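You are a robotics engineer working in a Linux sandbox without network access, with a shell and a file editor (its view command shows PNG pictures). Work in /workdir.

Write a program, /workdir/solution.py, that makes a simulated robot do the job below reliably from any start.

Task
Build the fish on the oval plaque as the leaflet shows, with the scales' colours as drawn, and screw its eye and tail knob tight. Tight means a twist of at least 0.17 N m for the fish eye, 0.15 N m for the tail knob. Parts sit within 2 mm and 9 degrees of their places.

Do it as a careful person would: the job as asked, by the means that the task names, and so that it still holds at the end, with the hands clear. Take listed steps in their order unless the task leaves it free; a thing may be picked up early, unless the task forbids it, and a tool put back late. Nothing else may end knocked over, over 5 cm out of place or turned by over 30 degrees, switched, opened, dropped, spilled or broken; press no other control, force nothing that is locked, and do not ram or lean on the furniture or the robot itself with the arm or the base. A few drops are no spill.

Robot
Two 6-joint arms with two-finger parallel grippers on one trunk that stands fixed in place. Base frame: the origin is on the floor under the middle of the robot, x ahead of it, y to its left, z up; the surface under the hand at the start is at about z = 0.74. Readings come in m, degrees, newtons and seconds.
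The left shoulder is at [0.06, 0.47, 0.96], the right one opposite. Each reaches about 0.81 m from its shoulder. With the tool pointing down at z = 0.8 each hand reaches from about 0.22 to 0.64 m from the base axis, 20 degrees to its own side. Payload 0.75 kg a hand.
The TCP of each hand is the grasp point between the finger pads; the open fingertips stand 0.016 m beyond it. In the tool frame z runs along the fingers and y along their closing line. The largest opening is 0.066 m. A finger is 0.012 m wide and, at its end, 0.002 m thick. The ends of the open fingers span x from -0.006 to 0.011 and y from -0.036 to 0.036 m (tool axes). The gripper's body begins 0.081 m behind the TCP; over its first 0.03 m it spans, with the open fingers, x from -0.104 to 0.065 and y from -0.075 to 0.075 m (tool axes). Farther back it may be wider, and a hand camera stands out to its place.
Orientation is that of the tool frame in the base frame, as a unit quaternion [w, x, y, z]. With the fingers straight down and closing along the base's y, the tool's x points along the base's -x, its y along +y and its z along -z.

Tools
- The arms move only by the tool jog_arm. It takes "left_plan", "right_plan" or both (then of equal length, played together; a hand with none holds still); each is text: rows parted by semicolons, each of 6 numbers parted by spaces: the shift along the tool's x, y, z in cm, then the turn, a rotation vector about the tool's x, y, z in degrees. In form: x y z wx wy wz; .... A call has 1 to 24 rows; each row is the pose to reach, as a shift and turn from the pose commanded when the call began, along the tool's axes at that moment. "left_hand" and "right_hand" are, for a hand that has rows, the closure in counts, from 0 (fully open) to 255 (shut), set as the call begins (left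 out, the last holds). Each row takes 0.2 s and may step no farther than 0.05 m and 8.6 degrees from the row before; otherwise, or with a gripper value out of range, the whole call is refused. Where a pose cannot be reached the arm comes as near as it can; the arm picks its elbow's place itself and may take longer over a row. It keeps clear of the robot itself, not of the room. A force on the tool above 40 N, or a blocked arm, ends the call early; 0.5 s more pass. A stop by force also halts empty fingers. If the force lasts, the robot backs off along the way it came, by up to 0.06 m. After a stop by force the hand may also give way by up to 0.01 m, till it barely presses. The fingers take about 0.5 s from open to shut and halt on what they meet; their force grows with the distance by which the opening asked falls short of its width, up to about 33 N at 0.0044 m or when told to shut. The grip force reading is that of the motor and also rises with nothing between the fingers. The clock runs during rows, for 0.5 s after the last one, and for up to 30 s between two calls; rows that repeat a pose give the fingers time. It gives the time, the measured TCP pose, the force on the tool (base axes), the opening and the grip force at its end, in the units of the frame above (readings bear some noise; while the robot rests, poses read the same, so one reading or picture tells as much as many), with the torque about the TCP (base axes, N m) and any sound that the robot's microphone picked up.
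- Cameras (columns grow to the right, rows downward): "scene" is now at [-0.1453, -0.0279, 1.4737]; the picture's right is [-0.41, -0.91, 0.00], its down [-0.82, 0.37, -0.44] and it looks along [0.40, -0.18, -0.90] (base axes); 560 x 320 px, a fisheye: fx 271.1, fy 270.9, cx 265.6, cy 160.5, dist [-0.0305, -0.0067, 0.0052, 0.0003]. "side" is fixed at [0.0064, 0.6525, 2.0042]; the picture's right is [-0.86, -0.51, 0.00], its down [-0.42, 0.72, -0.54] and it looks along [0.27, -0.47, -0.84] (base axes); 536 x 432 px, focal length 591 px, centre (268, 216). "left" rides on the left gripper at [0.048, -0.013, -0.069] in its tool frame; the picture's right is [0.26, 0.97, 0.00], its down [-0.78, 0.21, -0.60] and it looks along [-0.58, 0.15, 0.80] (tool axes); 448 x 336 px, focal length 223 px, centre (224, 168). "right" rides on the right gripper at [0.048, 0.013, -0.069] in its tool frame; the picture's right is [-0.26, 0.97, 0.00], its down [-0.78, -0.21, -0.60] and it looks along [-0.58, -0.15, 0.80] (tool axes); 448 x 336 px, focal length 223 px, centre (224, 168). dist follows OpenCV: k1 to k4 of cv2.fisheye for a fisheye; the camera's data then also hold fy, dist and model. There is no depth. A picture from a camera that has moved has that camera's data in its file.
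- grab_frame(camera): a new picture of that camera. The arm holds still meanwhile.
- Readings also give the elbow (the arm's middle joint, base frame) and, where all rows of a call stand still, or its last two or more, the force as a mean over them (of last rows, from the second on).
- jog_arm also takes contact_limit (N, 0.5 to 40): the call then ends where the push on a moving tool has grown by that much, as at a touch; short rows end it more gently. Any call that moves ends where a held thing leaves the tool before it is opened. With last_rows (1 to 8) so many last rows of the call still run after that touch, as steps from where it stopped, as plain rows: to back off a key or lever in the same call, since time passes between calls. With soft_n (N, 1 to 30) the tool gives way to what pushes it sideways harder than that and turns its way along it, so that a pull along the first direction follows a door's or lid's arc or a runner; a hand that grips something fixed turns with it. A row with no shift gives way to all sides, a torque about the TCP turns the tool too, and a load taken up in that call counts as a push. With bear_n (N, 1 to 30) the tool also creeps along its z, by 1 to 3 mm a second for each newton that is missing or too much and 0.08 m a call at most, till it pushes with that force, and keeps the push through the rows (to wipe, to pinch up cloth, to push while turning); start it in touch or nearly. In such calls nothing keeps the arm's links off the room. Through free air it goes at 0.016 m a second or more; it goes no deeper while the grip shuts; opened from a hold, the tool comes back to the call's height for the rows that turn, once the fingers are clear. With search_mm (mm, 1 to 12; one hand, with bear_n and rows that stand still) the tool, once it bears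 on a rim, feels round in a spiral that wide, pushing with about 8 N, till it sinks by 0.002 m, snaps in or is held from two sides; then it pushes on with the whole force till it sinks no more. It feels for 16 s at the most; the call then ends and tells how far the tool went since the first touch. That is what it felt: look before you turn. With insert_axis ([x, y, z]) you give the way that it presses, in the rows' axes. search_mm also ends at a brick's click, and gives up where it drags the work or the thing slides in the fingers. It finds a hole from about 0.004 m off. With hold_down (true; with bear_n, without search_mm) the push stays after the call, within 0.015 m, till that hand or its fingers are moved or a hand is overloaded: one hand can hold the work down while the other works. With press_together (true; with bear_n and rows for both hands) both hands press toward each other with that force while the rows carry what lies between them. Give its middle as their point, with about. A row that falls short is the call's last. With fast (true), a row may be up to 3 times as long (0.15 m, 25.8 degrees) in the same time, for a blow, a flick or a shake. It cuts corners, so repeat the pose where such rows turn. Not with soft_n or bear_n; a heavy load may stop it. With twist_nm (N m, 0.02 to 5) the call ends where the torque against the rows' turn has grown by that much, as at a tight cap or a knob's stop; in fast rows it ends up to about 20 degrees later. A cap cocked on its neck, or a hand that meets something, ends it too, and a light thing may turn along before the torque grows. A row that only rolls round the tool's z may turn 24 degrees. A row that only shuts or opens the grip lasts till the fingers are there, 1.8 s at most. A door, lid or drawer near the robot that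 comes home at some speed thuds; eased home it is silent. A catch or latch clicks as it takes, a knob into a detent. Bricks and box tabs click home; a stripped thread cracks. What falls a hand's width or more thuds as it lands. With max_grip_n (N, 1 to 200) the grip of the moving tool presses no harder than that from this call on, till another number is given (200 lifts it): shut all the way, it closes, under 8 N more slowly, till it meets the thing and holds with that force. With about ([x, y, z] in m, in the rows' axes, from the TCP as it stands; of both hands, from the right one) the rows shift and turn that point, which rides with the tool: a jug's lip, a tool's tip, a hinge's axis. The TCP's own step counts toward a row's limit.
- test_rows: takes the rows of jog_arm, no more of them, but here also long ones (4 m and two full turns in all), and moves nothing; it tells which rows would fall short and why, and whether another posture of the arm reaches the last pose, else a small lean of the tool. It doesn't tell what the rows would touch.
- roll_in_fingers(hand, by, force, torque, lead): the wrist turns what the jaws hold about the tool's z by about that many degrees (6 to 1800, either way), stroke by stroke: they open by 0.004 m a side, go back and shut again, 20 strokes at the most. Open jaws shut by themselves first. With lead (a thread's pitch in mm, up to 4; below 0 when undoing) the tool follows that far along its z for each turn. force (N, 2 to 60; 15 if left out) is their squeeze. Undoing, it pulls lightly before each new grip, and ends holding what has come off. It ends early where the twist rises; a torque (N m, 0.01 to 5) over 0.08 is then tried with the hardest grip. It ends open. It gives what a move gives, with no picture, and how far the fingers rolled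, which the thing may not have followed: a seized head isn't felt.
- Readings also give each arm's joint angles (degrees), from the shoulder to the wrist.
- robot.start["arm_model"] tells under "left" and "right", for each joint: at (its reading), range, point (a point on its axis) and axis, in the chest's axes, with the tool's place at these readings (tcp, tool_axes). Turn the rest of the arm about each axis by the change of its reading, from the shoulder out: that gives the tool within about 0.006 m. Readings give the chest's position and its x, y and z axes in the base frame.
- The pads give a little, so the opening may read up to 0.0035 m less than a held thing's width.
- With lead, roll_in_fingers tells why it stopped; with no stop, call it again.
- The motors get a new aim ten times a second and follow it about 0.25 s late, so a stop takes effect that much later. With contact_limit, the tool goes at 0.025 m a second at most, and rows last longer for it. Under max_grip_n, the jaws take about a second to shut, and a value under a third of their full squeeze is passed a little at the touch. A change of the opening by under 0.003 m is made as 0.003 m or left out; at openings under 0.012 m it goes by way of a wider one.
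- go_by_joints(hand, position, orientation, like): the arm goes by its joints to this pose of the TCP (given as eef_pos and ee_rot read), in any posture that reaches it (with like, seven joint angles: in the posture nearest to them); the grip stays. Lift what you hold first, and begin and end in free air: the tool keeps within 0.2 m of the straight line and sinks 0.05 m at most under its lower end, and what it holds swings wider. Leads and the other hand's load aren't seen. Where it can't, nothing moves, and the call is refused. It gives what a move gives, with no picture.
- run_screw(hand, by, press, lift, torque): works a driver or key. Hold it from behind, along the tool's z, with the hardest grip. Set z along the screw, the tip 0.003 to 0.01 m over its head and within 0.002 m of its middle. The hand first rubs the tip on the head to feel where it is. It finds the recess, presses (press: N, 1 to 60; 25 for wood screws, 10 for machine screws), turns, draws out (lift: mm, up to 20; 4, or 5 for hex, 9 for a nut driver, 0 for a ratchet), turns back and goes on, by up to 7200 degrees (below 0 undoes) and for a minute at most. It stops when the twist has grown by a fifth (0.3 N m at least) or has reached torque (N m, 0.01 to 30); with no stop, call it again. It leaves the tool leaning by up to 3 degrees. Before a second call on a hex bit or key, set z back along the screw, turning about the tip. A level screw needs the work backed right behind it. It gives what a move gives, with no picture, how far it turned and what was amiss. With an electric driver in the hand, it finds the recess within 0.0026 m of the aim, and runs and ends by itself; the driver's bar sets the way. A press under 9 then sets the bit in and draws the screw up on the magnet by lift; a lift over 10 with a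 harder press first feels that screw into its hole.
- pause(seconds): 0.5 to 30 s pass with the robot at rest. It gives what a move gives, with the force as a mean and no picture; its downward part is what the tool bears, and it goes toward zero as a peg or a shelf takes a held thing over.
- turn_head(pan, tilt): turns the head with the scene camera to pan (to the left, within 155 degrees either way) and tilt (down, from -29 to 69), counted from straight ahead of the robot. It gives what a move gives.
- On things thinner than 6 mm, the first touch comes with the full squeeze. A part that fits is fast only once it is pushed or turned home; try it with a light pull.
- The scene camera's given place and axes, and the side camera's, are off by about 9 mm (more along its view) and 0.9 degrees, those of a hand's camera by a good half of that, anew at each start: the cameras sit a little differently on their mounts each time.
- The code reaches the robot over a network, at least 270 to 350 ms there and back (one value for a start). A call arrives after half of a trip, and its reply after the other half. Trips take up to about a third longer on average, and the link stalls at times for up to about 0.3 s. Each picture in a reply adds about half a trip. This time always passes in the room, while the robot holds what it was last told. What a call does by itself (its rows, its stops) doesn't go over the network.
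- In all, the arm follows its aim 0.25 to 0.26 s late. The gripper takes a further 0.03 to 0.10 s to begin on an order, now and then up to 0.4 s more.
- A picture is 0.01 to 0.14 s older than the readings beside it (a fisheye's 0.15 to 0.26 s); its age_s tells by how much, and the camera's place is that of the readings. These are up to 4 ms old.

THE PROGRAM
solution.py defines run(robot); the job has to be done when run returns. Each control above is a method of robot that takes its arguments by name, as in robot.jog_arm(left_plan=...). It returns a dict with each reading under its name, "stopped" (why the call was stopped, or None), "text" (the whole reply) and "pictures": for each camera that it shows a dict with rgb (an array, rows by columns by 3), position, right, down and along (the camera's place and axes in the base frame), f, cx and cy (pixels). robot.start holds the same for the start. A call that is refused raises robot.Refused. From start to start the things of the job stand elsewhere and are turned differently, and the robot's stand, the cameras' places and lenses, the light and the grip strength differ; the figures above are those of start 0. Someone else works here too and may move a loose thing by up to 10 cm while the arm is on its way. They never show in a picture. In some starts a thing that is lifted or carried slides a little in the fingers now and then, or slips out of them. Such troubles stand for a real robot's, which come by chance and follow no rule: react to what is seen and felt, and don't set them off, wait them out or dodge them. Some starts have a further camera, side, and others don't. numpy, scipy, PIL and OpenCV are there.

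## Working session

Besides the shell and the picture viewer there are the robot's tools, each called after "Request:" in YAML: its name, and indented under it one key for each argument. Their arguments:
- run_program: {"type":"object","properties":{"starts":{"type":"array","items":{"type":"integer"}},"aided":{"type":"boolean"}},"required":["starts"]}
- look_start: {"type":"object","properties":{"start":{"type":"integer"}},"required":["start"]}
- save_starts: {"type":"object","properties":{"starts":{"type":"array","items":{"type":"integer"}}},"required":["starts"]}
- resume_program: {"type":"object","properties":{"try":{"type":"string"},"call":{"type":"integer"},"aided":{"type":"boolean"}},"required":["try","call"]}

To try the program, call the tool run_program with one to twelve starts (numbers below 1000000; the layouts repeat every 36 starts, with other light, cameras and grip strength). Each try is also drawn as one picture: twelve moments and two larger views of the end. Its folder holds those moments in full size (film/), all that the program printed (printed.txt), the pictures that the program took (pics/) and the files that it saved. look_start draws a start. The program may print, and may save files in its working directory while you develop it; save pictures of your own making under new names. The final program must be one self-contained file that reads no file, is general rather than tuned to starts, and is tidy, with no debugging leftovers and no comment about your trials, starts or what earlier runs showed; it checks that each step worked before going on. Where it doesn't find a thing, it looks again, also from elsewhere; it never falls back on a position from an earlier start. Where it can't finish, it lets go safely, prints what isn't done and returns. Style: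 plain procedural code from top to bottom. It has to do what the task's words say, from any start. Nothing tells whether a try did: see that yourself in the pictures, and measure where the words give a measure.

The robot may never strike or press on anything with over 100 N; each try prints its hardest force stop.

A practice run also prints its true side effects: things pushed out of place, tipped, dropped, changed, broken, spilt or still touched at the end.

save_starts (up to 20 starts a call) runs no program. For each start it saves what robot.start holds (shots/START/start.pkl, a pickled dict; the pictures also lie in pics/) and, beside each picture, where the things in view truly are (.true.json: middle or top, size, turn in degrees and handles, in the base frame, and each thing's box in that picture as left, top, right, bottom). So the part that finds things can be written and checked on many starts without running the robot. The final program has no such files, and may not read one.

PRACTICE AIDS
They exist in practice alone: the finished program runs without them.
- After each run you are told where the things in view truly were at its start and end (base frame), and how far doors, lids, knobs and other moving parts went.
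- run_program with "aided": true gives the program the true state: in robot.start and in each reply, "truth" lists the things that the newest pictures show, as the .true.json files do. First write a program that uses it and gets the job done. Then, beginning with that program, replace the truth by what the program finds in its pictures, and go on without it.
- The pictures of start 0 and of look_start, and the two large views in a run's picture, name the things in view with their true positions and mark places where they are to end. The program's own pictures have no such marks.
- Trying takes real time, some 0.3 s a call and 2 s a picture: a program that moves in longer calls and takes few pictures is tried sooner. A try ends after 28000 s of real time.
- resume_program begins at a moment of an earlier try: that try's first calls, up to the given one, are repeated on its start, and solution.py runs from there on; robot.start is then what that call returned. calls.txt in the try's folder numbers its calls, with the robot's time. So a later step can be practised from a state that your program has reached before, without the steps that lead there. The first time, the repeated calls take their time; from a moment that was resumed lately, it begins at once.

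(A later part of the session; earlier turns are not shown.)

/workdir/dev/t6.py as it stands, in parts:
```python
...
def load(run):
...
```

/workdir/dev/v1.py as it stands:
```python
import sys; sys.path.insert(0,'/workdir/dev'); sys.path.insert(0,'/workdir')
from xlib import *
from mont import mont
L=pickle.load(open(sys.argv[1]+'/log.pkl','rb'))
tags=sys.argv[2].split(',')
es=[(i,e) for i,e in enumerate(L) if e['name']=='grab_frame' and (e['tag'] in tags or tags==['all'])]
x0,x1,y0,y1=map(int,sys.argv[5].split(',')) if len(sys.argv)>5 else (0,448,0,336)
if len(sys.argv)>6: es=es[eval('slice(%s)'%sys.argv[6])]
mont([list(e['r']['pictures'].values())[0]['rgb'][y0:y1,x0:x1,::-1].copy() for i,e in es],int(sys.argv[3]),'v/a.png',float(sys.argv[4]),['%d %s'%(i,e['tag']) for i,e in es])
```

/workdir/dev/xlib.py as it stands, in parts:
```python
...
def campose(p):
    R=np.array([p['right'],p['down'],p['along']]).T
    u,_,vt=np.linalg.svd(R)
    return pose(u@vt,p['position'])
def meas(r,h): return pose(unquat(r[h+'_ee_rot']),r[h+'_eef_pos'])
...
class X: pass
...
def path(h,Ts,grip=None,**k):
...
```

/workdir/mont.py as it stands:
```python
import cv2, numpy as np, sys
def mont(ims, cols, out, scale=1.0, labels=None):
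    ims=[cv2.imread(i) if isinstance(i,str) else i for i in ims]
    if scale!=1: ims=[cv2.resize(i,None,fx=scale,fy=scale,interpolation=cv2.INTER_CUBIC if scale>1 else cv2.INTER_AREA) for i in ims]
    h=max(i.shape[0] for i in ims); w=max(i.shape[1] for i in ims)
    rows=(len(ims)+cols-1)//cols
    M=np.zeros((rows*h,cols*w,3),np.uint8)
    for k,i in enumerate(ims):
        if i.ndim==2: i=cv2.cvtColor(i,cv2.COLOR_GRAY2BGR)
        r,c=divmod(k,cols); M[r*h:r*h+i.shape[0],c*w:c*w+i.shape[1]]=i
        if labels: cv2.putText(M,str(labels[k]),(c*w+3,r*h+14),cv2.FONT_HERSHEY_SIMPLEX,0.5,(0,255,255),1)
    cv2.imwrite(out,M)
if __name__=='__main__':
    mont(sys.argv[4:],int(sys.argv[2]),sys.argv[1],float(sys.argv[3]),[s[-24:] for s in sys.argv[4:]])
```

View /workdir/v/a.png

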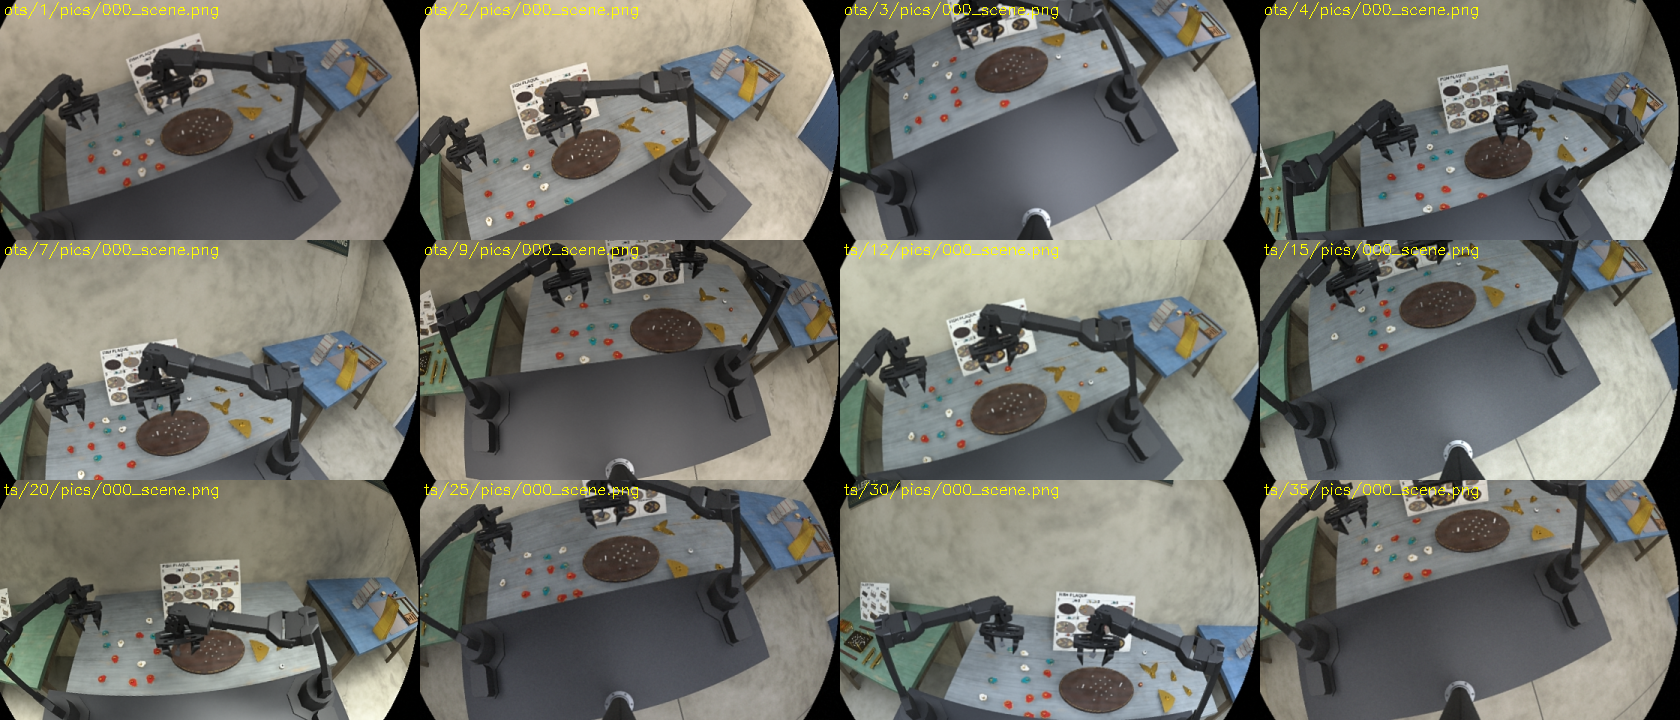

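```bash
mkdir -p /workdir/src; cd /workdir; cat > src/10_geo.py <<'E'
"""Builds the fish on the oval plaque and screws its tail knob and eye tight."""
from types import SimpleNamespace as Record

import cv2
import numpy as np
from scipy.ndimage import map_coordinates
from scipy.spatial.transform import Rotation

cv2.setNumThreads(1)
MM = 0.001
DEG = np.pi / 180
TABLE_Z = 0.74
HANDS = ("left", "right")


# ---------------------------------------------------------------- geometry

def rot(vector):
    return cv2.Rodrigues(np.array(vector, float))[0]


def rotvec(R):
    return Rotation.from_matrix(R).as_rotvec()


def rot_z(degrees):
    return rot([0, 0, degrees * DEG])


def pose(R=np.eye(3), p=(0, 0, 0)):
    T = np.eye(4)
    T[:3, :3], T[:3, 3] = R, p
    return T


def shift(x, y, z):
    return pose(p=(x, y, z))


def inv(T):
    return pose(T[:3, :3].T, -T[:3, :3].T @ T[:3, 3])


def apply(T, points):
    return np.asarray(points) @ T[:3, :3].T + T[:3, 3]


def nudge(x):
    """The pose for a shift and a rotation vector."""
    return pose(rot(x[3:]), x[:3])


def gap(A, B):
    """The nudge that leads from A to B, in A's axes."""
    D = inv(A) @ B
    return np.r_[D[:3, 3], rotvec(D[:3, :3])]


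def yaw_of(T):
    return np.arctan2(T[1, 0] - T[0, 1], T[0, 0] + T[1, 1]) / DEG


def wrap(degrees):
    return (degrees + 180) % 360 - 180


def norm(v):
    return np.linalg.norm(v, axis=-1)


def from_axes(axes, p):
    u, _, vt = np.linalg.svd(np.array(axes, float).T)
    return pose(u @ vt, p)


def tool_axes(heading, pitch=0, roll=0):
    """Fingers down, leaning by pitch toward the heading; with no roll the camera trails."""
    return rot_z(heading) @ rot([0, -pitch * DEG, 0]) @ np.diag([-1., 1, -1]) @ rot_z(-roll)


E
cat > src/30_fit.py <<'E'
# ---------------------------------------------------------------- fitting a shape to a picture

def project(view, points):
    return view.f * points[..., :2] / np.maximum(points[..., 2:], 0.005) + view.centre


def paint(view, shape, T, corner, size, zoom):
    """The shape's label at each pixel of a zoomed window of the view."""
    points = apply(T, shape.points)
    spots = np.round(((project(view, points) - corner + 0.5) * zoom - 0.5) * 16).astype(np.int32)
    ahead = np.minimum.reduceat(points[:, 2], shape.starts) > 0.015
    labels = np.zeros((size[1], size[0]), np.uint8)
    for (label, span, hull), shown in zip(shape.faces, ahead):
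        if shown:
            cv2.fillPoly(labels, [cv2.convexHull(spots[span]) if hull else spots[span]], label, 8, 4)
    return labels


def blur(image, sigma):
    return cv2.GaussianBlur(image, (0, 0), sigma)


def grow(mask, pixels):
    disc = cv2.getStructuringElement(cv2.MORPH_ELLIPSE, (2 * pixels + 1, 2 * pixels + 1))
    return cv2.dilate(mask.astype(np.uint8), disc) > 0


def detail(window, image):
    """The fine structure of an image at the window's usable pixels."""
    masked = image * window.mask
    return (blur(masked, window.fine)[window.used] / window.fine_sum
            - blur(masked, 3 * window.fine)[window.used] / window.wide_sum)


def open_window(view, shape, T, step, fine, free):
    """The picture round the shape, shrunk by step and smoothed by fine; None if too little shows."""
    size = np.array(free.shape[::-1]) // step
    near = grow(paint(view, shape, T, 0, size, 1 / step), int(2 + 3 * fine))
    usable = near & (cv2.resize(free.astype(np.float32), size, interpolation=cv2.INTER_AREA) > 0.9)
    if usable.sum() < 60:
        return None
    x, y, w, h = cv2.boundingRect(usable.astype(np.uint8))
    used = usable[y:y + h, x:x + w]
    mask = used.astype(np.float32)
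    window = Record(corner=np.array([x, y]) * step, size=np.array([w, h]), step=step, fine=fine, used=used,
                    mask=mask[..., None], fine_sum=blur(mask, fine)[used, None],
                    wide_sum=blur(mask, 3 * fine)[used, None])
    window.rgb = cv2.resize(view.rgb, size, interpolation=cv2.INTER_AREA)[y:y + h, x:x + w]
    window.seen = detail(window, window.rgb)
    return window


def coverage(view, window, shape, T):
    """For each pixel of the window, the share that each label covers."""
    labels = paint(view, shape, T, window.corner, window.size * 4, 4 / window.step)
    shares = [cv2.resize(cv2.compare(labels, label + 1, cv2.CMP_EQ), window.size, interpolation=cv2.INTER_AREA)
              for label in range(shape.labels)]
    return blur(np.dstack(shares).astype(np.float32) / 255, view.softness / window.step)


def tint(window, shares, weights):
    """The labels' colours that explain the window best, and what is left unexplained."""
    basis = detail(window, shares)
    weighted = basis.T * weights
    colours = np.linalg.solve(weighted @ basis + 1e-3 * np.eye(len(weighted)), weighted @ window.seen)
    return colours.astype(np.float32), window.seen - basis @ colours


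def fit_shape(view, shape, T0, spread, levels, start=None, free=None):
    """Moves the shape from its expected pose T0 in the camera's frame till it matches the picture.

    spread is the covariance of that pose. The result holds the pose, the share of the picture's
    detail that it explains and the information that the picture gives; None if it is out of view.
    """
    free = view.free if free is None else free
    x = np.zeros(6) if start is None else gap(T0, start)
    prior = np.linalg.inv(spread)
    for step, fine in levels:
        window = open_window(view, shape, T0 @ nudge(x), step, fine, free)
        if window is None:
            return None
        weights = np.ones(len(window.seen), np.float32)
        pixel = step * norm(T0[:3, 3]) / view.f
        probes = pixel * fine * np.r_[1, 1, 1, np.ones(3) * 1.5 / shape.radius]
        for turn in range(8):
            colours, left = tint(window, coverage(view, window, shape, T0 @ nudge(x)), weights)
            misfit = (left ** 2).sum(1)
            weights = 1 / (1 + misfit / (4 * misfit.mean() + 1e-6))
            if turn % 4 == 0:
                slopes = np.array([detail(window, (coverage(view, window, shape, T0 @ nudge(x + d))
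                                                   - coverage(view, window, shape, T0 @ nudge(x - d))) @ colours).ravel()
                                   for d in np.diag(probes)]) / (2 * probes[:, None])
            weighted = slopes * np.repeat(weights, 3) / (40 * fine ** 2 * (weights * misfit).mean() + 1e-6)
            information = weighted @ slopes.T
            change = np.linalg.solve(information + prior, weighted @ left.ravel() - prior @ x)
            x += change
            if np.abs(change / probes).max() < 0.08:
                break
    score = 1 - misfit.sum() / ((window.seen ** 2).sum() + 1e-6)
    return Record(T=T0 @ nudge(x), x=x, information=information, score=score)


E
cat > dev/shapes.py <<'E'
import sys; sys.path.insert(0,'/workdir/dev'); sys.path.insert(0,'/workdir')
import os; os.environ['OMP_NUM_THREADS']='1'; os.environ['OPENBLAS_NUM_THREADS']='1'
import pickle, time
exec(open('/workdir/src/10_geo.py').read()); exec(open('/workdir/src/30_fit.py').read())
from mont import mont
np.set_printoptions(suppress=True,linewidth=200,precision=2)
def circle(r,x=0,y=0,n=24):
    a=np.arange(n)*2*np.pi/n; return np.c_[x+r*np.cos(a),y+r*np.sin(a)]
def at(o,z,slope=0):
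    o=np.array(o,float); return np.c_[o,z-slope*o[:,0]]
def face(label,o,z,slope=0): return [(label,at(o,z,slope),False)]
def wall(label,o,z0,z1,slope=0): return [(label,np.r_[at(o,z0,slope),at(o,z1,slope)],True)]
def stroke(label,pts,w,z,slope=0):
    out=[]; pts=np.array(pts,float)
    for a,b in zip(pts,pts[1:]):
        n=(b-a)[::-1]*[1,-1]*w/2/norm(b-a); out+=face(label,[a+n,b+n,b-n,a-n],z,slope)
    return out
def make_shape(faces):
    ends=np.cumsum([len(f[1]) for f in faces]); starts=np.r_[0,ends[:-1]]; P=np.concatenate([f[1] for f in faces])*MM
    return Record(points=P,starts=starts,faces=[(f[0],slice(a,b),f[2]) for f,a,b in zip(faces,starts,ends)],labels=max(f[0] for f in faces),radius=norm(P[:,:2]).max())
def polar(r,a): return np.array([r*np.cos(a*DEG),r*np.sin(a*DEG)]).T
def scale(g):
    def outline(w):
        a=np.linspace(g.a0,360-g.a0,13)
        return np.r_[polar(1,a)*[g.rx-w,g.ry-w]+[g.cx,0],[[g.xe-w,-g.ye+w*.6],[g.xe-w,g.ye-w*.6]]]
    s=g.sl/20
    f=wall(1,outline(0),g.z0-g.t,g.z0,s)+face(2,outline(0),g.z0,s)+face(3,outline(g.w),g.z0,s)
    for k in range(-3,4): f+=stroke(4,[polar(g.r1,180+k*g.da),polar(g.r2,180+k*g.db)*[1,g.ey/15]],.4,g.z0,s)
    f+=[(5,np.r_[at(circle(g.rk),g.z0,s),at(circle(g.rk),g.h-g.ch)],True)]+face(6,circle(g.rk),g.h-g.ch)+face(7,circle(g.rc),g.h)
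    return make_shape(f)
G0={}
G0['scale']=dict(a0=90,rx=17,ry=19.5,cx=0,xe=26,ye=7,w=1.3,z0=9,sl=3,t=1.5,r1=9,r2=15.5,da=24,db=24,ey=17,rk=6.3,h=21,ch=.8,rc=4.7)
def mkview(p,free=None,soft=.6):
    rgb=p['rgb'].astype('f4')
    if free is None: free=~grow(cv2.morphologyEx((blur(rgb.max(2),1)<60).astype('u1'),cv2.MORPH_OPEN,np.ones((13,13))),4)
    return Record(rgb=rgb,f=p['f'],centre=np.array([p['cx'],p['cy']])-.5,free=free,softness=soft,C=from_axes([p['right'],p['down'],p['along']],p['position']))
def show(view,shape,T,size=200):
    u=project(view,apply(T,shape.points)); c=(u.min(0)+u.max(0))/2; r=max((u.max(0)-u.min(0)).max()/2+6,10); r=min(r,260); z=size/(2*r); corner=c-r
    im=cv2.warpAffine(view.rgb,np.array([[z,0,(.5-corner[0])*z-.5],[0,z,(.5-corner[1])*z-.5]]),(size,size),flags=cv2.INTER_CUBIC).clip(0,255).astype('u1')[...,::-1].copy()
    l=paint(view,shape,T,corner,(size,size),z); e=(l!=np.roll(l,1,0))|(l!=np.roll(l,1,1)); o=im.copy(); o[e]=o[e]*.4+np.array([255,0,255])*.6
    return np.vstack([im,o])
def shapefit(fn,g,views,Ts,fixed=(),levels=((1,1.5),(1,1.),(1,.8),(1,.8)),sig=(.003,.003,.0015,.012,.012,.1),T0s=None,its=2,soft=True):
    g=dict(g); ks=[k for k in g if k not in fixed]; T0s=T0s or list(Ts); prior=np.diag(1/np.array(sig)**2)
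    for step,fine in levels:
      for it in range(its):
        sh=fn(Record(**g)); hs=[2. if k[0] in'ad' else .35 for k in ks]
        alt=[(fn(Record(**dict(g,**{k:g[k]+h}))),fn(Record(**dict(g,**{k:g[k]-h})))) for k,h in zip(ks,hs)]
        H=np.diag(1/(np.array(hs)*4)**2); b=0; sc=[]; ds=[]
        for i,v in enumerate(views):
            T0=T0s[i]; d=gap(T0,Ts[i]); T0=T0@pose(rot([0,0,d[5]]),[d[0],d[1],0])
            r=fit_shape(v,sh,T0,np.diag(np.array(sig)**2),[(step,fine)],start=Ts[i]); Ts[i]=r.T; sc.append(r.score)
            w=open_window(v,sh,r.T,step,fine,v.free); cv=coverage(v,w,sh,r.T); col,left=tint(w,cv,np.ones(len(w.seen))); m=(left**2).sum(1); W=1/(1+m/(4*m.mean()))
            col,left=tint(w,cv,W); B=detail(w,cv)
            pr=step*norm(r.T[:3,3])/v.f*np.r_[1,1,1,np.ones(3)*1.5/sh.radius]
            J=[detail(w,(coverage(v,w,sh,r.T@nudge(d))-coverage(v,w,sh,r.T@nudge(-d)))@col)/(2*d.sum()) for d in np.diag(pr)]
            J+=[detail(w,(coverage(v,w,a,r.T)-coverage(v,w,c,r.T))@col)/(2*h) for (a,c),h in zip(alt,hs)]
            Pm=np.linalg.solve(B.T*W@B+1e-3*np.eye(B.shape[1]),B.T*W)
            J=np.array([(j-B@(Pm@j)).ravel() for j in J],float); JW=J*np.repeat(W,3)/(40*fine**2*(W*m).mean())
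            A=JW@J.T; c=JW@left.ravel(); A[:6,:6]+=prior; c[:6]-=prior@r.x
            K=A[6:,:6]@np.linalg.inv(A[:6,:6]); H+=A[6:,6:]-K@A[:6,6:]; b=b+c[6:]-K@c[:6]
        d=np.linalg.solve(H,b)
        for k,x in zip(ks,d): g[k]+=x
      print(step,fine,'score %.3f min %.2f'%(np.mean(sc),min(sc)),' '.join('%s=%.2f'%(k,g[k]) for k in g),flush=True)
    print('sd',dict(zip(ks,np.sqrt(np.diag(np.linalg.inv(H))).round(2).tolist())))
    return g,Ts
E
cat > dev/s1.py <<'E'
from shapes import *
L=pickle.load(open('runs/006_start0/log.pkl','rb'))
views=[];Ts=[];T0s=[]; sh=scale(Record(**G0['scale']))
for tag,P,yaw in(('teal',[.37,.398],-22),('red',[.3,.142],-115)):
    for e in L:
        if e['name']=='grab_frame' and e['tag']==tag:
            v=mkview(e['r']['pictures']['left'],soft=.9); T0=inv(v.C)@pose(rot_z(yaw),P+[.74])@shift(-.0045,0,0)
            t=time.time()
            r=fit_shape(v,sh,T0,np.diag(np.array([.01,.01,.005,.05,.05,.1])**2),[(4,1.5),(4,1),(2,1),(1,1)])
            print(tag,round(r.score,2),r.x*[1e3,1e3,1e3,57,57,57],np.sqrt(np.diag(np.linalg.inv(r.information)))*[1e3,1e3,1e3,57,57,57],round(time.time()-t,2))
            views.append(v);Ts.append(r.T);T0s.append(T0)
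g,Ts=shapefit(scale,G0['scale'],views,Ts,fixed=('h','ry'),T0s=T0s,sig=(.01,.01,.005,.04,.04,.1))
mont([show(v,scale(Record(**g)),T,160) for v,T in zip(views,Ts)],10,'v/a.png')
E
time python3 dev/s1.py
```

```text
teal 0.55 [-0.19  2.06 -4.22 -1.14 -3.05 -0.89] [0.25 0.18 0.47 0.69 0.7  0.5 ] 0.07
teal 0.62 [-0.75 -0.65 -4.11  0.1  -4.92 -1.94] [0.2  0.21 0.46 0.57 0.63 0.52] 0.08
teal 0.69 [ 0.96 -0.88 -6.25  0.36 -5.58 -0.43] [0.1  0.09 0.31 0.3  0.42 0.27] 0.11
teal 0.62 [ 2.03  2.54 -4.79 -0.39 -3.86 -0.03] [0.2  0.15 0.35 0.6  0.55 0.51] 0.1
teal 0.67 [ 2.64  1.46 -4.12  0.64 -4.43  0.82] [0.15 0.14 0.39 0.51 0.51 0.38] 0.07
teal 0.62 [ 4.41 -1.06 -9.72 -0.91 -0.04 -0.65] [1.11 0.47 0.8  1.13 1.24 2.14] 0.06
teal 0.11 [ 2.8  -1.17  1.98  0.95 -0.22  0.47] [1.77 3.81 2.61 3.3  3.26 6.86] 0.04
teal 0.03 [ 1.43  1.97  2.56 -0.58  0.13  0.25] [3.43 3.26 3.12 6.06 6.38 5.04] 0.06
teal 0.75 [-1.37  3.61  0.16 -0.05 -6.03 -0.58] [0.13 0.13 0.32 0.48 0.47 0.31] 0.07
red 0.56 [-6.33 -0.52 -2.94 -0.49 -3.39 -1.35] [0.16 0.26 0.47 0.67 0.7  0.47] 0.07
red 0.71 [-4.96 -2.13 -3.2   1.43 -3.7  -0.92] [0.13 0.15 0.24 0.47 0.48 0.33] 0.07
red 0.64 [-2.12 -1.5  -1.41 -0.27 -6.67 -0.14] [0.12 0.11 0.26 0.61 0.54 0.23] 0.12
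red 0.44 [-5.38  0.78 -1.42 -3.33 -2.53 -0.35] [0.27 0.26 0.53 1.02 0.87 0.48] 0.1
red 0.53 [-3.89  1.08 -2.09  0.35  3.03  0.43] [0.17 0.18 0.47 1.27 0.84 0.58] 0.12
red 0.57 [-1.61 -1.01 -7.67 -2.4   0.53  1.63] [0.64 1.32 0.94 1.08 0.87 1.58] 0.08
red 0.25 [13.45 -5.95  8.99  0.62 -1.68 -1.38] [1.08 1.9  1.43 2.39 2.29 2.64] 0.09
red 0.29 [ 0.75 -2.06  1.29  0.02 -2.8   0.7 ] [1.83 0.55 1.29 1.56 1.94 3.16] 0.05
red 0.6 [-7.12 -0.91  3.37  0.73 -5.51 -0.13] [0.18 0.17 0.35 0.83 0.77 0.51] 0.11
1 1.5 score 0.697 min 0.05 a0=86.16 rx=18.32 ry=19.50 cx=1.56 xe=26.40 ye=7.79 w=1.92 z0=9.48 sl=3.22 t=1.62 r1=8.81 r2=15.27 da=25.93 db=26.54 ey=16.91 rk=6.49 h=21.00 ch=1.91 rc=4.64
1 1.0 score 0.688 min 0.02 a0=88.01 rx=18.75 ry=19.50 cx=2.17 xe=26.51 ye=7.84 w=1.77 z0=9.75 sl=3.32 t=2.02 r1=8.68 r2=14.93 da=26.23 db=26.59 ey=17.00 rk=6.39 h=21.00 ch=1.69 rc=4.72
1 0.8 score 0.671 min 0.02 a0=88.80 rx=18.97 ry=19.50 cx=2.43 xe=26.59 ye=7.85 w=1.72 z0=9.88 sl=3.29 t=2.06 r1=8.58 r2=14.75 da=26.41 db=26.56 ey=17.07 rk=6.33 h=21.00 ch=1.57 rc=4.75
1 0.8 score 0.677 min 0.02 a0=89.22 rx=19.08 ry=19.50 cx=2.61 xe=26.68 ye=7.90 w=1.72 z0=10.03 sl=3.11 t=2.13 r1=8.52 r2=14.67 da=26.61 db=26.61 ey=17.14 rk=6.32 h=21.00 ch=1.43 rc=4.75
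sd {'a0': 0.32, 'rx': 0.07, 'cx': 0.07, 'xe': 0.05, 'ye': 0.03, 'w': 0.02, 'z0': 0.06, 'sl': 0.06, 't': 0.13, 'r1': 0.06, 'r2': 0.08, 'da': 0.13, 'db': 0.12, 'ey': 0.08, 'rk': 0.02, 'ch': 0.09, 'rc': 0.03}
real	0m18.737s
user	0m18.503s
sys	0m0.187s
```

View /workdir/v/a.png

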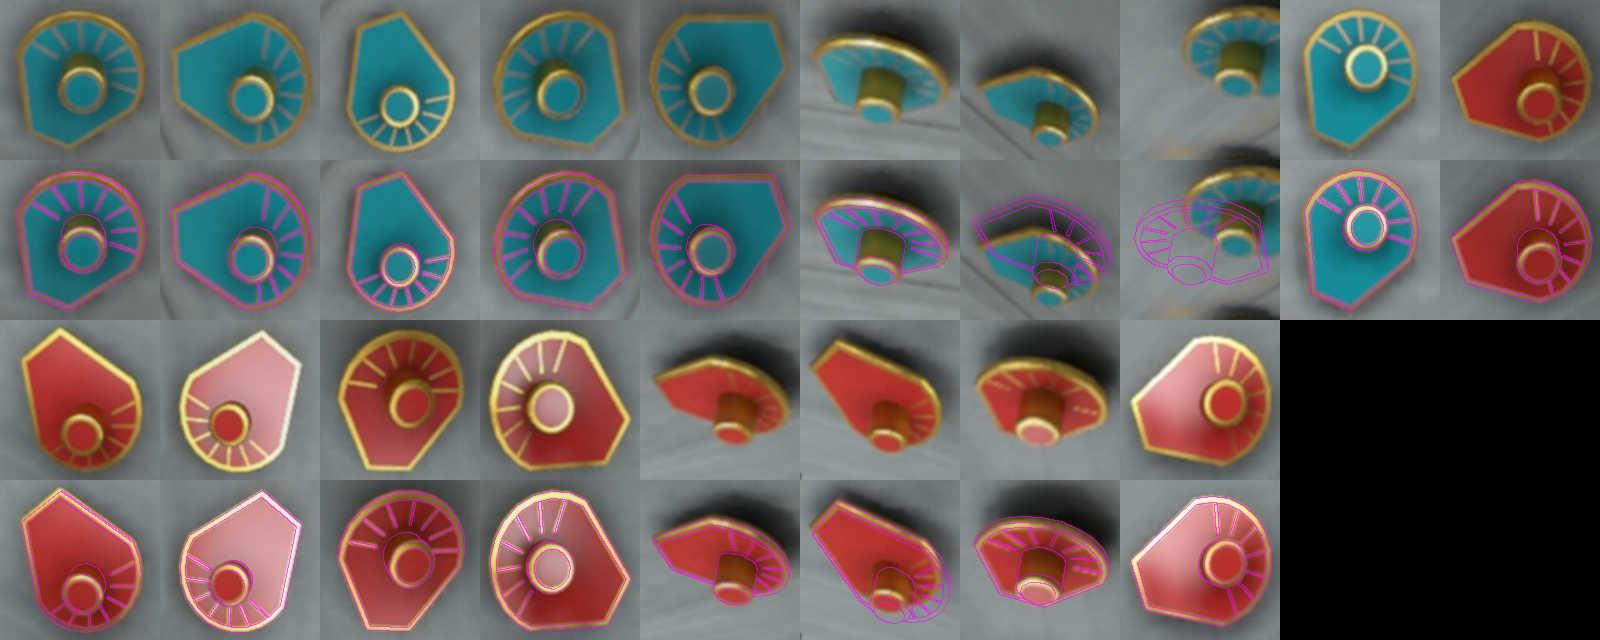

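```bash
cd /workdir; python3 - <<'E'
import pickle
for s in(0,1):
  d=pickle.load(open(f'/workdir/shots/{s}/start.pkl','rb'))
  print(d['arm_model']['right' if s else 'left'])
L=pickle.load(open('runs/006_start0/log.pkl','rb'))
t=0
for e in L[1:14]:
    print(e['name'],round(e['real'],1),round(e['last']['time']-t,1)); t=e['last']['time']
print(L[2]['r']['text']); print(L[3]['r']['pictures']['right']['position'],L[3]['r']['pictures']['right']['right'])
E
python3 dev/v1.py runs/006_start0 fingers 5 0.7
```

```text
{'at': [50.75, 10.07, 0.0, 77.05, 0.0, 93.85, 50.54], 'range': [[-175.0, 175.0], [-104.0, 70.0], [0.0, 0.0], [2.0, 178.0], [-175.0, 175.0], [-105.0, 126.0], [-175.0, 175.0]], 'point': [[0.06, 0.47, -0.0481], [0.06, 0.47, 0.0], [0.06, 0.47, 0.0], [0.1303, 0.384, 0.285], [0.2566, 0.2293, 0.295], [0.3198, 0.1519, 0.3001], [0.3187, 0.1533, 0.1953]], 'axis': [[0.0, 0.0, -1.0], [0.7744, 0.6326, 0.0], [0.0, 0.0, 0.0], [0.7744, 0.6326, 0.0], [-0.6318, 0.7735, -0.0503], [0.7744, 0.6326, 0.0], [0.0107, -0.013, 0.9999]], 'slides': [False, False, False, False, False, False, False], 'tcp': [0.3178, 0.1546, 0.1003], 'tool_axes': [[-0.9999, 0.0029, 0.0099], [0.003, 0.9999, 0.013], [-0.0099, 0.013, -0.9999]]}
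{'at': [51.57, 14.33, 0.0, 81.43, 0.15, 85.16, 51.26], 'range': [[-175.0, 175.0], [-104.0, 70.0], [0.0, 0.0], [2.0, 178.0], [-175.0, 175.0], [-105.0, 126.0], [-175.0, 175.0]], 'point': [[0.06, -0.47, -0.048], [0.06, -0.47, 0.0], [0.06, -0.47, 0.0], [0.142, -0.3666, 0.2759], [0.2657, -0.2108, 0.2559], [0.3276, -0.1328, 0.2458], [0.3263, -0.1339, 0.1411]], 'axis': [[0.0, 0.0, 1.0], [-0.7834, 0.6216, 0.0], [0.0, 0.0, 0.0], [-0.7834, 0.6216, 0.0], [0.6184, 0.7794, -0.1003], [-0.7832, 0.6218, 0.0027], [-0.012, -0.0108, -0.9999]], 'slides': [False, False, False, False, False, False, False], 'tcp': [0.3252, -0.135, 0.0461], 'tool_axes': [[-0.9999, -0.0042, 0.0112], [-0.0044, 0.9999, -0.0107], [-0.0112, -0.0108, -0.9999]]}
go_by_joints 1.4 2.2
go_by_joints 0.7 1.2
grab_frame 1.0 0.0
go_by_joints 1.5 2.4
grab_frame 1.5 0.0
go_by_joints 1.3 2.4
grab_frame 0.8 0.0
go_by_joints 3.2 4.2
grab_frame 2.3 0.0
go_by_joints 1.5 2.4
grab_frame 0.9 0.0
go_by_joints 2.7 4.7
grab_frame 1.5 0.0
time: 3.4
left_eef_pos: [0.3177, 0.1546, 1.0603]
left_ee_rot: [-0.005, 0.002, 1.0, 0.007]
left_wrist_force: [1.3, -1.4, 0.5]
left_ft_torque: [0.02, 0.05, -0.01]
left_width: 0.0659
left_gripper_force: 0.1
left_joint angles: [50.8, 10.1, 0.0, 77.1, 0.0, 93.8, 50.5]
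left_elbow: [0.13, 0.384, 1.2451]
right_eef_pos: [0.3314, -0.4645, 0.8643]
right_ee_rot: [0.084, -0.01, 0.996, 0.001]
right_wrist_force: [0.2, 0.8, 4.4]
right_ft_torque: [-0.09, 0.19, 0.01]
right_width: 0.0659
right_gripper_force: 0.1
right_joint angles: [1.1, -7.9, 0.0, 140.7, 0.0, 37.6, -0.1]
right_elbow: [0.0781, -0.47, 1.2652]
chest position: [0.0, -0.0, 0.9599]
chest axes: [[1.0, 0.0, 0.0], [0.0, 1.0, 0.0], [0.0, 0.0, 1.0]]
head pan, tilt: [-24.3, 63.9]
[ 0.2735 -0.4538  0.924 ] [0.233  0.9716 0.0422]
```

View /workdir/v/a.png

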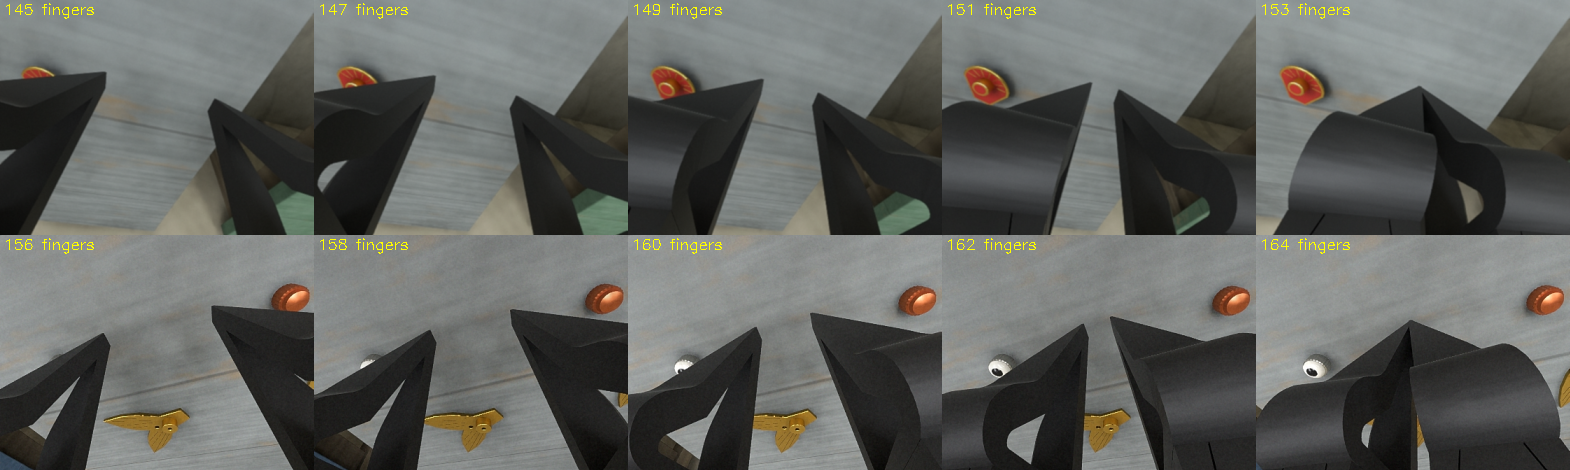

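```bash
cd /workdir; python3 dev/v1.py runs/006_start0 knob,eye 10 1.6 175,275,25,125; cp v/a.png v/b.png; python3 dev/v1.py runs/005_start0 plaque 2 1.8 0,448,0,170 0,6; python3 - <<'E'
import cv2,numpy as np
a=cv2.imread('/workdir/v/a.png');b=cv2.imread('/workdir/v/b.png');w=min(a.shape[1],b.shape[1]);cv2.imwrite('/workdir/v/a.png',np.vstack([a[:,:w],b[:,:w]]))
E
```

```text
(no output)
```

View /workdir/v/a.png

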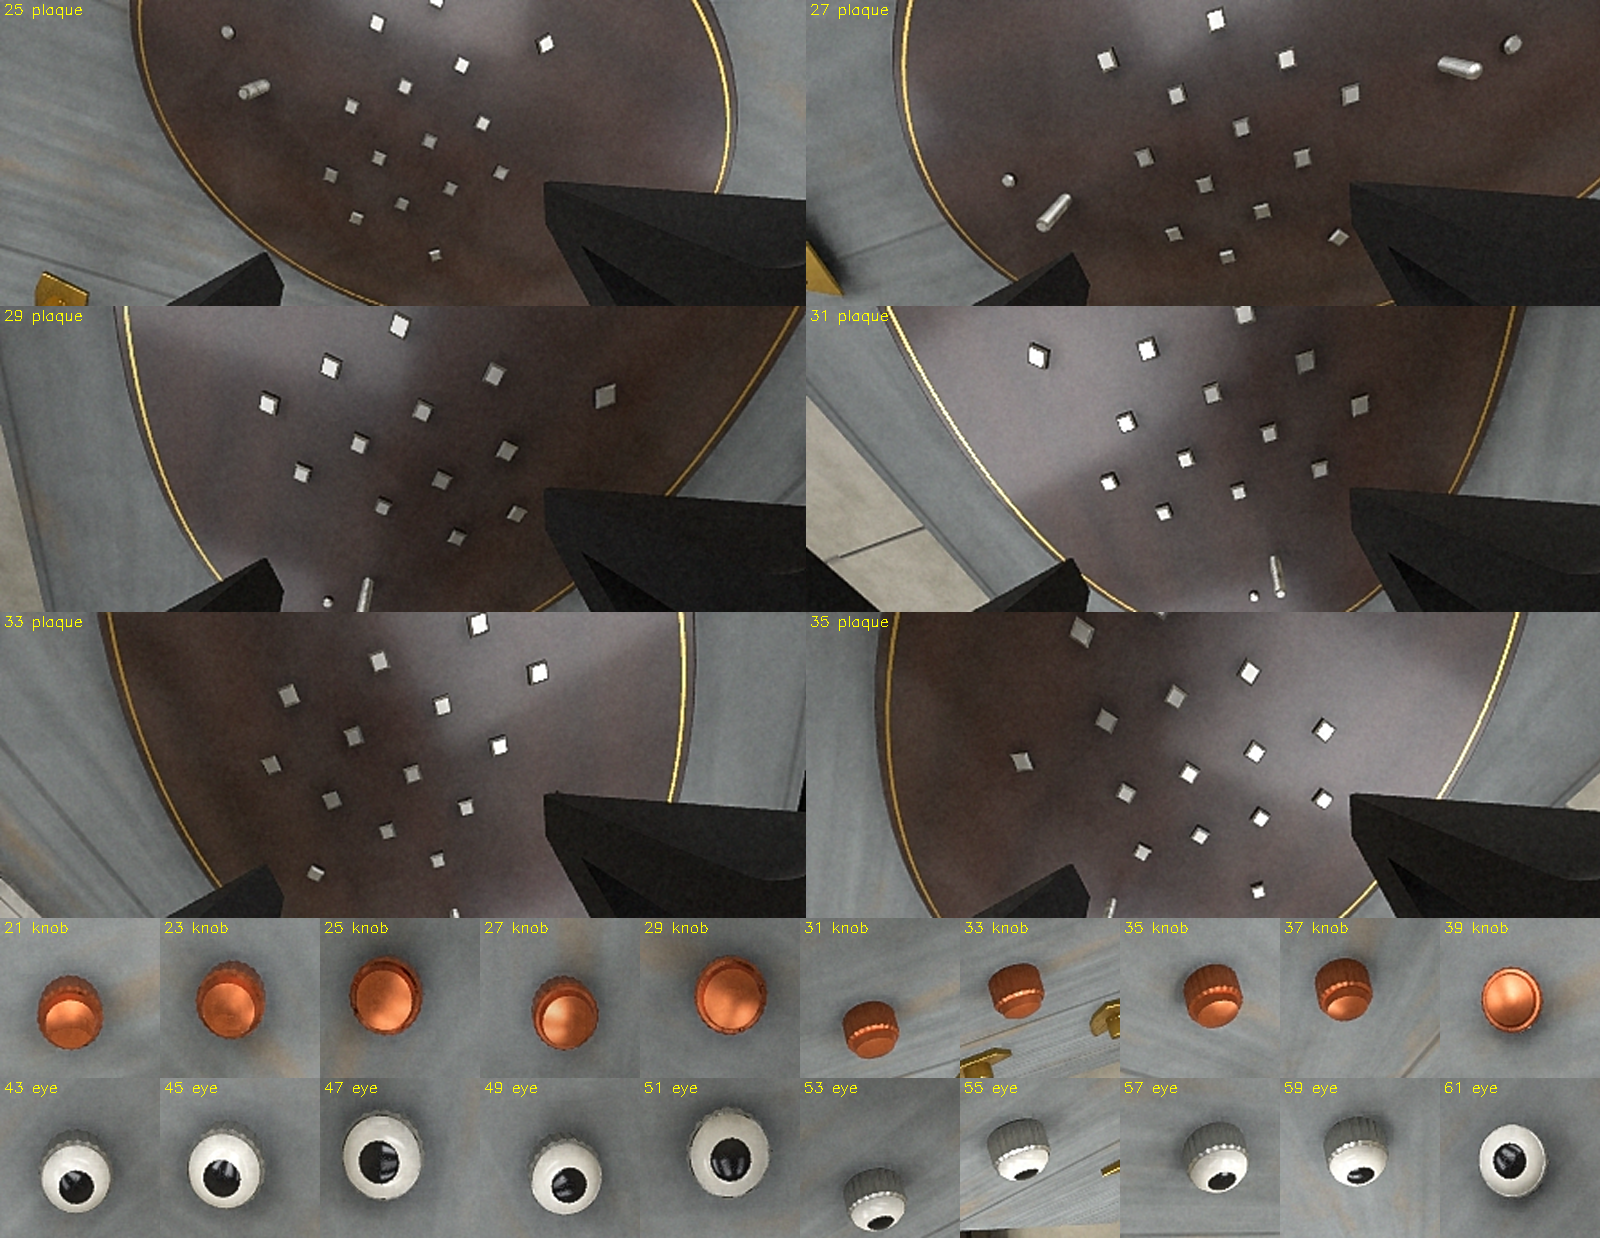

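```bash
cd /workdir; cat > src/15_kin.py <<'E'
# ---------------------------------------------------------------- the arms' kinematics

SHOULDER = {"left": np.array([0.06, 0.47, 0.96]), "right": np.array([0.06, -0.47, 0.96])}
JOINT_SIGNS = {"left": np.array([-1, 1, 1, -1, 1, -1]), "right": np.ones(6)}
JOINT_AXES = np.eye(3)[[2, 1, 1, 2, 1, 2]]
LINKS = np.array([[0, 0, 0], [0.06, 0, 0.3], [0, 0, 0.3], [0, 0, 0], [0, 0, 0], [0, 0, 0.2]])


def joint_frames(hand, q):
    frames = [pose(p=SHOULDER[hand])]
    for axis, link, angle in zip(JOINT_AXES, LINKS, q):
        frames.append(frames[-1] @ pose(rot(axis * angle * DEG)) @ pose(p=link))
    return frames


def forward(hand, q):
    return joint_frames(hand, q)[-1]


def inverse(hand, T):
    """Joint angles in degrees, elbow up, for one tool pose or a stack of them."""
    x, y, z = np.moveaxis(T[..., :3, 3] - LINKS[5, 2] * T[..., :3, 2] - SHOULDER[hand], -1, 0)
    upper, fore, span = norm(LINKS[1]), norm(LINKS[2]), np.sqrt(x * x + y * y + z * z)
    crook = np.arctan2(LINKS[1, 0], LINKS[1, 2])
    bend = np.arccos(np.clip((span ** 2 - upper ** 2 - fore ** 2) / (2 * upper * fore), -1, 1))
    pan = np.arctan2(y, x)
    lean = np.arctan2(np.hypot(x, y), z) - np.arctan2(fore * np.sin(bend), upper + fore * np.cos(bend))
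    forearm = Rotation.from_euler("ZY", np.c_[pan.ravel(), (lean + bend).ravel()]).as_matrix()
    W = np.swapaxes(forearm, 1, 2).reshape(T[..., :3, :3].shape) @ T[..., :3, :3]
    wrist = [np.arctan2(W[..., 1, 2], W[..., 0, 2]), np.arccos(np.clip(W[..., 2, 2], -1, 1)),
             np.arctan2(W[..., 2, 1], -W[..., 2, 0])]
    return np.stack([pan, lean - crook, bend + crook] + wrist, -1) / DEG


def sag_levers(hand, q):
    """The lever of the hand's weight about each joint."""
    frames = joint_frames(hand, q)
    mass = apply(frames[-1], [0, 0, -0.1])
    return np.array([-np.cross(F[:3, :3] @ axis, mass - F[:3, 3])[2] for F, axis in zip(frames, JOINT_AXES)])


def read_joints(reading, hand):
    """Joint angles from a reading, made finer by the tool's position."""
    q = np.delete(reading[hand + "_joint angles"], 2) * JOINT_SIGNS[hand]
    frames = joint_frames(hand, q)
    tcp = frames[-1][:3, 3]
    J = np.array([np.cross(F[:3, :3] @ axis, tcp - F[:3, 3]) for F, axis in zip(frames, JOINT_AXES)]).T
    return q + np.linalg.pinv(J) @ (np.array(reading[hand + "_eef_pos"]) - tcp) / DEG


E
cat > dev/k1.py <<'E'
from shapes import *
exec(open('src/15_kin.py').read())
import xlib
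for h in HANDS:
    E=[];X=[]
    for s in range(36):
        d=pickle.load(open(f'shots/{s}/start.pkl','rb')); q=read_joints(d,h); T=forward(h,q); p=d['pictures'][h]
        E.append(np.r_[q-np.delete(d[h+'_joint angles'],2)*JOINT_SIGNS[h],gap(T,xlib.meas(d,h))[3:]/DEG,abs(inverse(h,T)-q).max()])
        X.append(gap(T,xlib.campose(p))*[1e3,1e3,1e3,1/DEG,1/DEG,1/DEG])
    np.set_printoptions(precision=3)
    print(np.mean(E,0),np.std(E,0)); print(np.mean(X,0),np.std(X,0))
E=[]
for e in pickle.load(open('runs/006_start0/log.pkl','rb')):
    d=e['last'];h='right';q=read_joints(d,h);T=forward(h,q);E.append(np.r_[q-np.delete(d[h+'_joint angles'],2)*JOINT_SIGNS[h],gap(T,xlib.meas(d,h))[3:]/DEG])
print(np.mean(E,0),np.std(E,0))
print(np.array([np.r_[d['left_eef_pos'],d['right_eef_pos']] for d in [pickle.load(open(f'shots/{s}/start.pkl','rb')) for s in range(0,36,2)]]))
E
python3 dev/k1.py
```

```text
[ 0.008 -0.06   0.013  0.004  0.045  0.     0.018 -0.076  0.002  0.   ] [0.028 0.031 0.03  0.014 0.025 0.    0.049 0.04  0.044 0.   ]
[ 47.923 -12.63  -69.005 -31.192 -24.001  72.392] [0.294 0.288 0.184 0.065 0.077 0.065]
[-0.004 -0.058  0.03  -0.002  0.058  0.    -0.026 -0.089  0.011  0.   ] [0.025 0.031 0.03  0.012 0.027 0.    0.046 0.044 0.042 0.   ]
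[ 47.579  12.8   -68.799 -25.746 -33.395 100.822] [0.915 0.933 0.173 0.071 0.069 0.047]
[ 0.001 -0.093  0.049  0.     0.052  0.     0.023 -0.057  0.044] [0.031 0.037 0.042 0.013 0.041 0.    0.064 0.054 0.055]
[[ 0.318  0.155  1.06   0.336 -0.106  1.02 ]
 [ 0.357  0.217  1.019  0.331 -0.12   0.99 ]
 [ 0.351  0.022  0.971  0.278 -0.351  1.008]
 [ 0.381  0.169  0.984  0.327 -0.132  1.03 ]
 [ 0.388  0.256  1.008  0.284 -0.048  1.079]
 [ 0.387  0.358  1.082  0.348 -0.059  1.015]
 [ 0.302  0.184  1.078  0.339 -0.097  1.034]
 [ 0.387  0.405  1.034  0.352 -0.023  1.008]
 [ 0.277  0.083  1.072  0.426 -0.248  0.993]
 [ 0.348  0.051  1.023  0.358 -0.214  1.042]
 [ 0.381  0.343  1.005  0.287 -0.011  0.951]
 [ 0.393  0.455  1.026  0.403 -0.582  0.943]
 [ 0.352  0.005  1.006  0.36  -0.338  1.058]
 [ 0.331  0.122  1.04   0.361 -0.21   1.035]
 [ 0.415  0.242  1.023  0.385 -0.159  0.978]
 [ 0.368  0.197  0.978  0.333 -0.115  0.991]
 [ 0.343  0.079  1.032  0.314 -0.163  1.082]
 [ 0.353  0.225  1.045  0.343 -0.078  1.003]]
```

```bash
cd /workdir; sed -i 's/\[0.06, 0, 0.3\]/[0.05955, 0, 0.3]/' src/15_kin.py; sed -i 's/^print(np.array(\[np.r_\[d.*$/print(np.array(X)[:12])/' dev/k1.py; python3 dev/k1.py; cat stats.py | head -30
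```

```text
[ 0.008 -0.016 -0.032  0.004 -0.016  0.    -0.023 -0.033  0.003  0.   ] [0.028 0.032 0.03  0.014 0.025 0.    0.05  0.04  0.044 0.   ]
[ 47.871 -12.679 -69.032 -31.199 -23.94   72.412] [0.293 0.288 0.183 0.064 0.076 0.064]
[-0.004 -0.012 -0.015 -0.002 -0.004  0.     0.016 -0.05   0.011  0.   ] [0.025 0.032 0.031 0.012 0.027 0.    0.046 0.044 0.042 0.   ]
[ 47.532  12.851 -68.822 -25.681 -33.404 100.812] [0.917 0.932 0.173 0.072 0.074 0.049]
[ 0.001 -0.037 -0.002  0.     0.004  0.     0.023 -0.033  0.044] [0.03  0.035 0.034 0.01  0.025 0.    0.059 0.055 0.055]
[[ 46.675  12.271 -68.743 -25.657 -33.528 100.836]
 [ 49.081  11.975 -68.741 -25.837 -33.438 100.771]
 [ 47.751  13.755 -68.964 -25.668 -33.461 100.819]
 [ 48.541  12.034 -69.091 -25.656 -33.415 100.764]
 [ 46.933  13.714 -68.629 -25.661 -33.363 100.777]
 [ 47.103  11.746 -68.72  -25.752 -33.465 100.777]
 [ 47.929  11.351 -68.606 -25.789 -33.348 100.822]
 [ 49.165  12.815 -68.901 -25.595 -33.397 100.892]
 [ 48.454  13.355 -68.931 -25.677 -33.332 100.879]
 [ 47.174  13.482 -69.168 -25.681 -33.283 100.834]
 [ 46.435  12.156 -68.773 -25.735 -33.373 100.813]
 [ 47.468  14.054 -69.159 -25.555 -33.517 100.82 ]]
import json,pickle,numpy as np,collections
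for s in range(36):
    t=json.load(open(f'shots/{s}/pics/000_scene.true.json'))['things']
    d=pickle.load(open(f'shots/{s}/start.pkl','rb'))
    c=collections.Counter(x['name'] for x in t)
    p=[x for x in t if 'plaque' in x['name']][0]
    sc=np.array([x['centre'] for x in t if 'scale' in x['name']])
    print(s,p['centre'],p['yaw'],p['size'],p['foot_top_z'],{k.replace('fish ','').replace(' scale',''):v for k,v in c.items() if 'plaque' not in k},sc.min(0)[:2],sc.max(0)[:2],d['pictures']['left']['f'],d['pictures']['right']['f'],d['pictures']['scene']['rgb'].shape, d['chest position'],d['head pan, tilt'])
```

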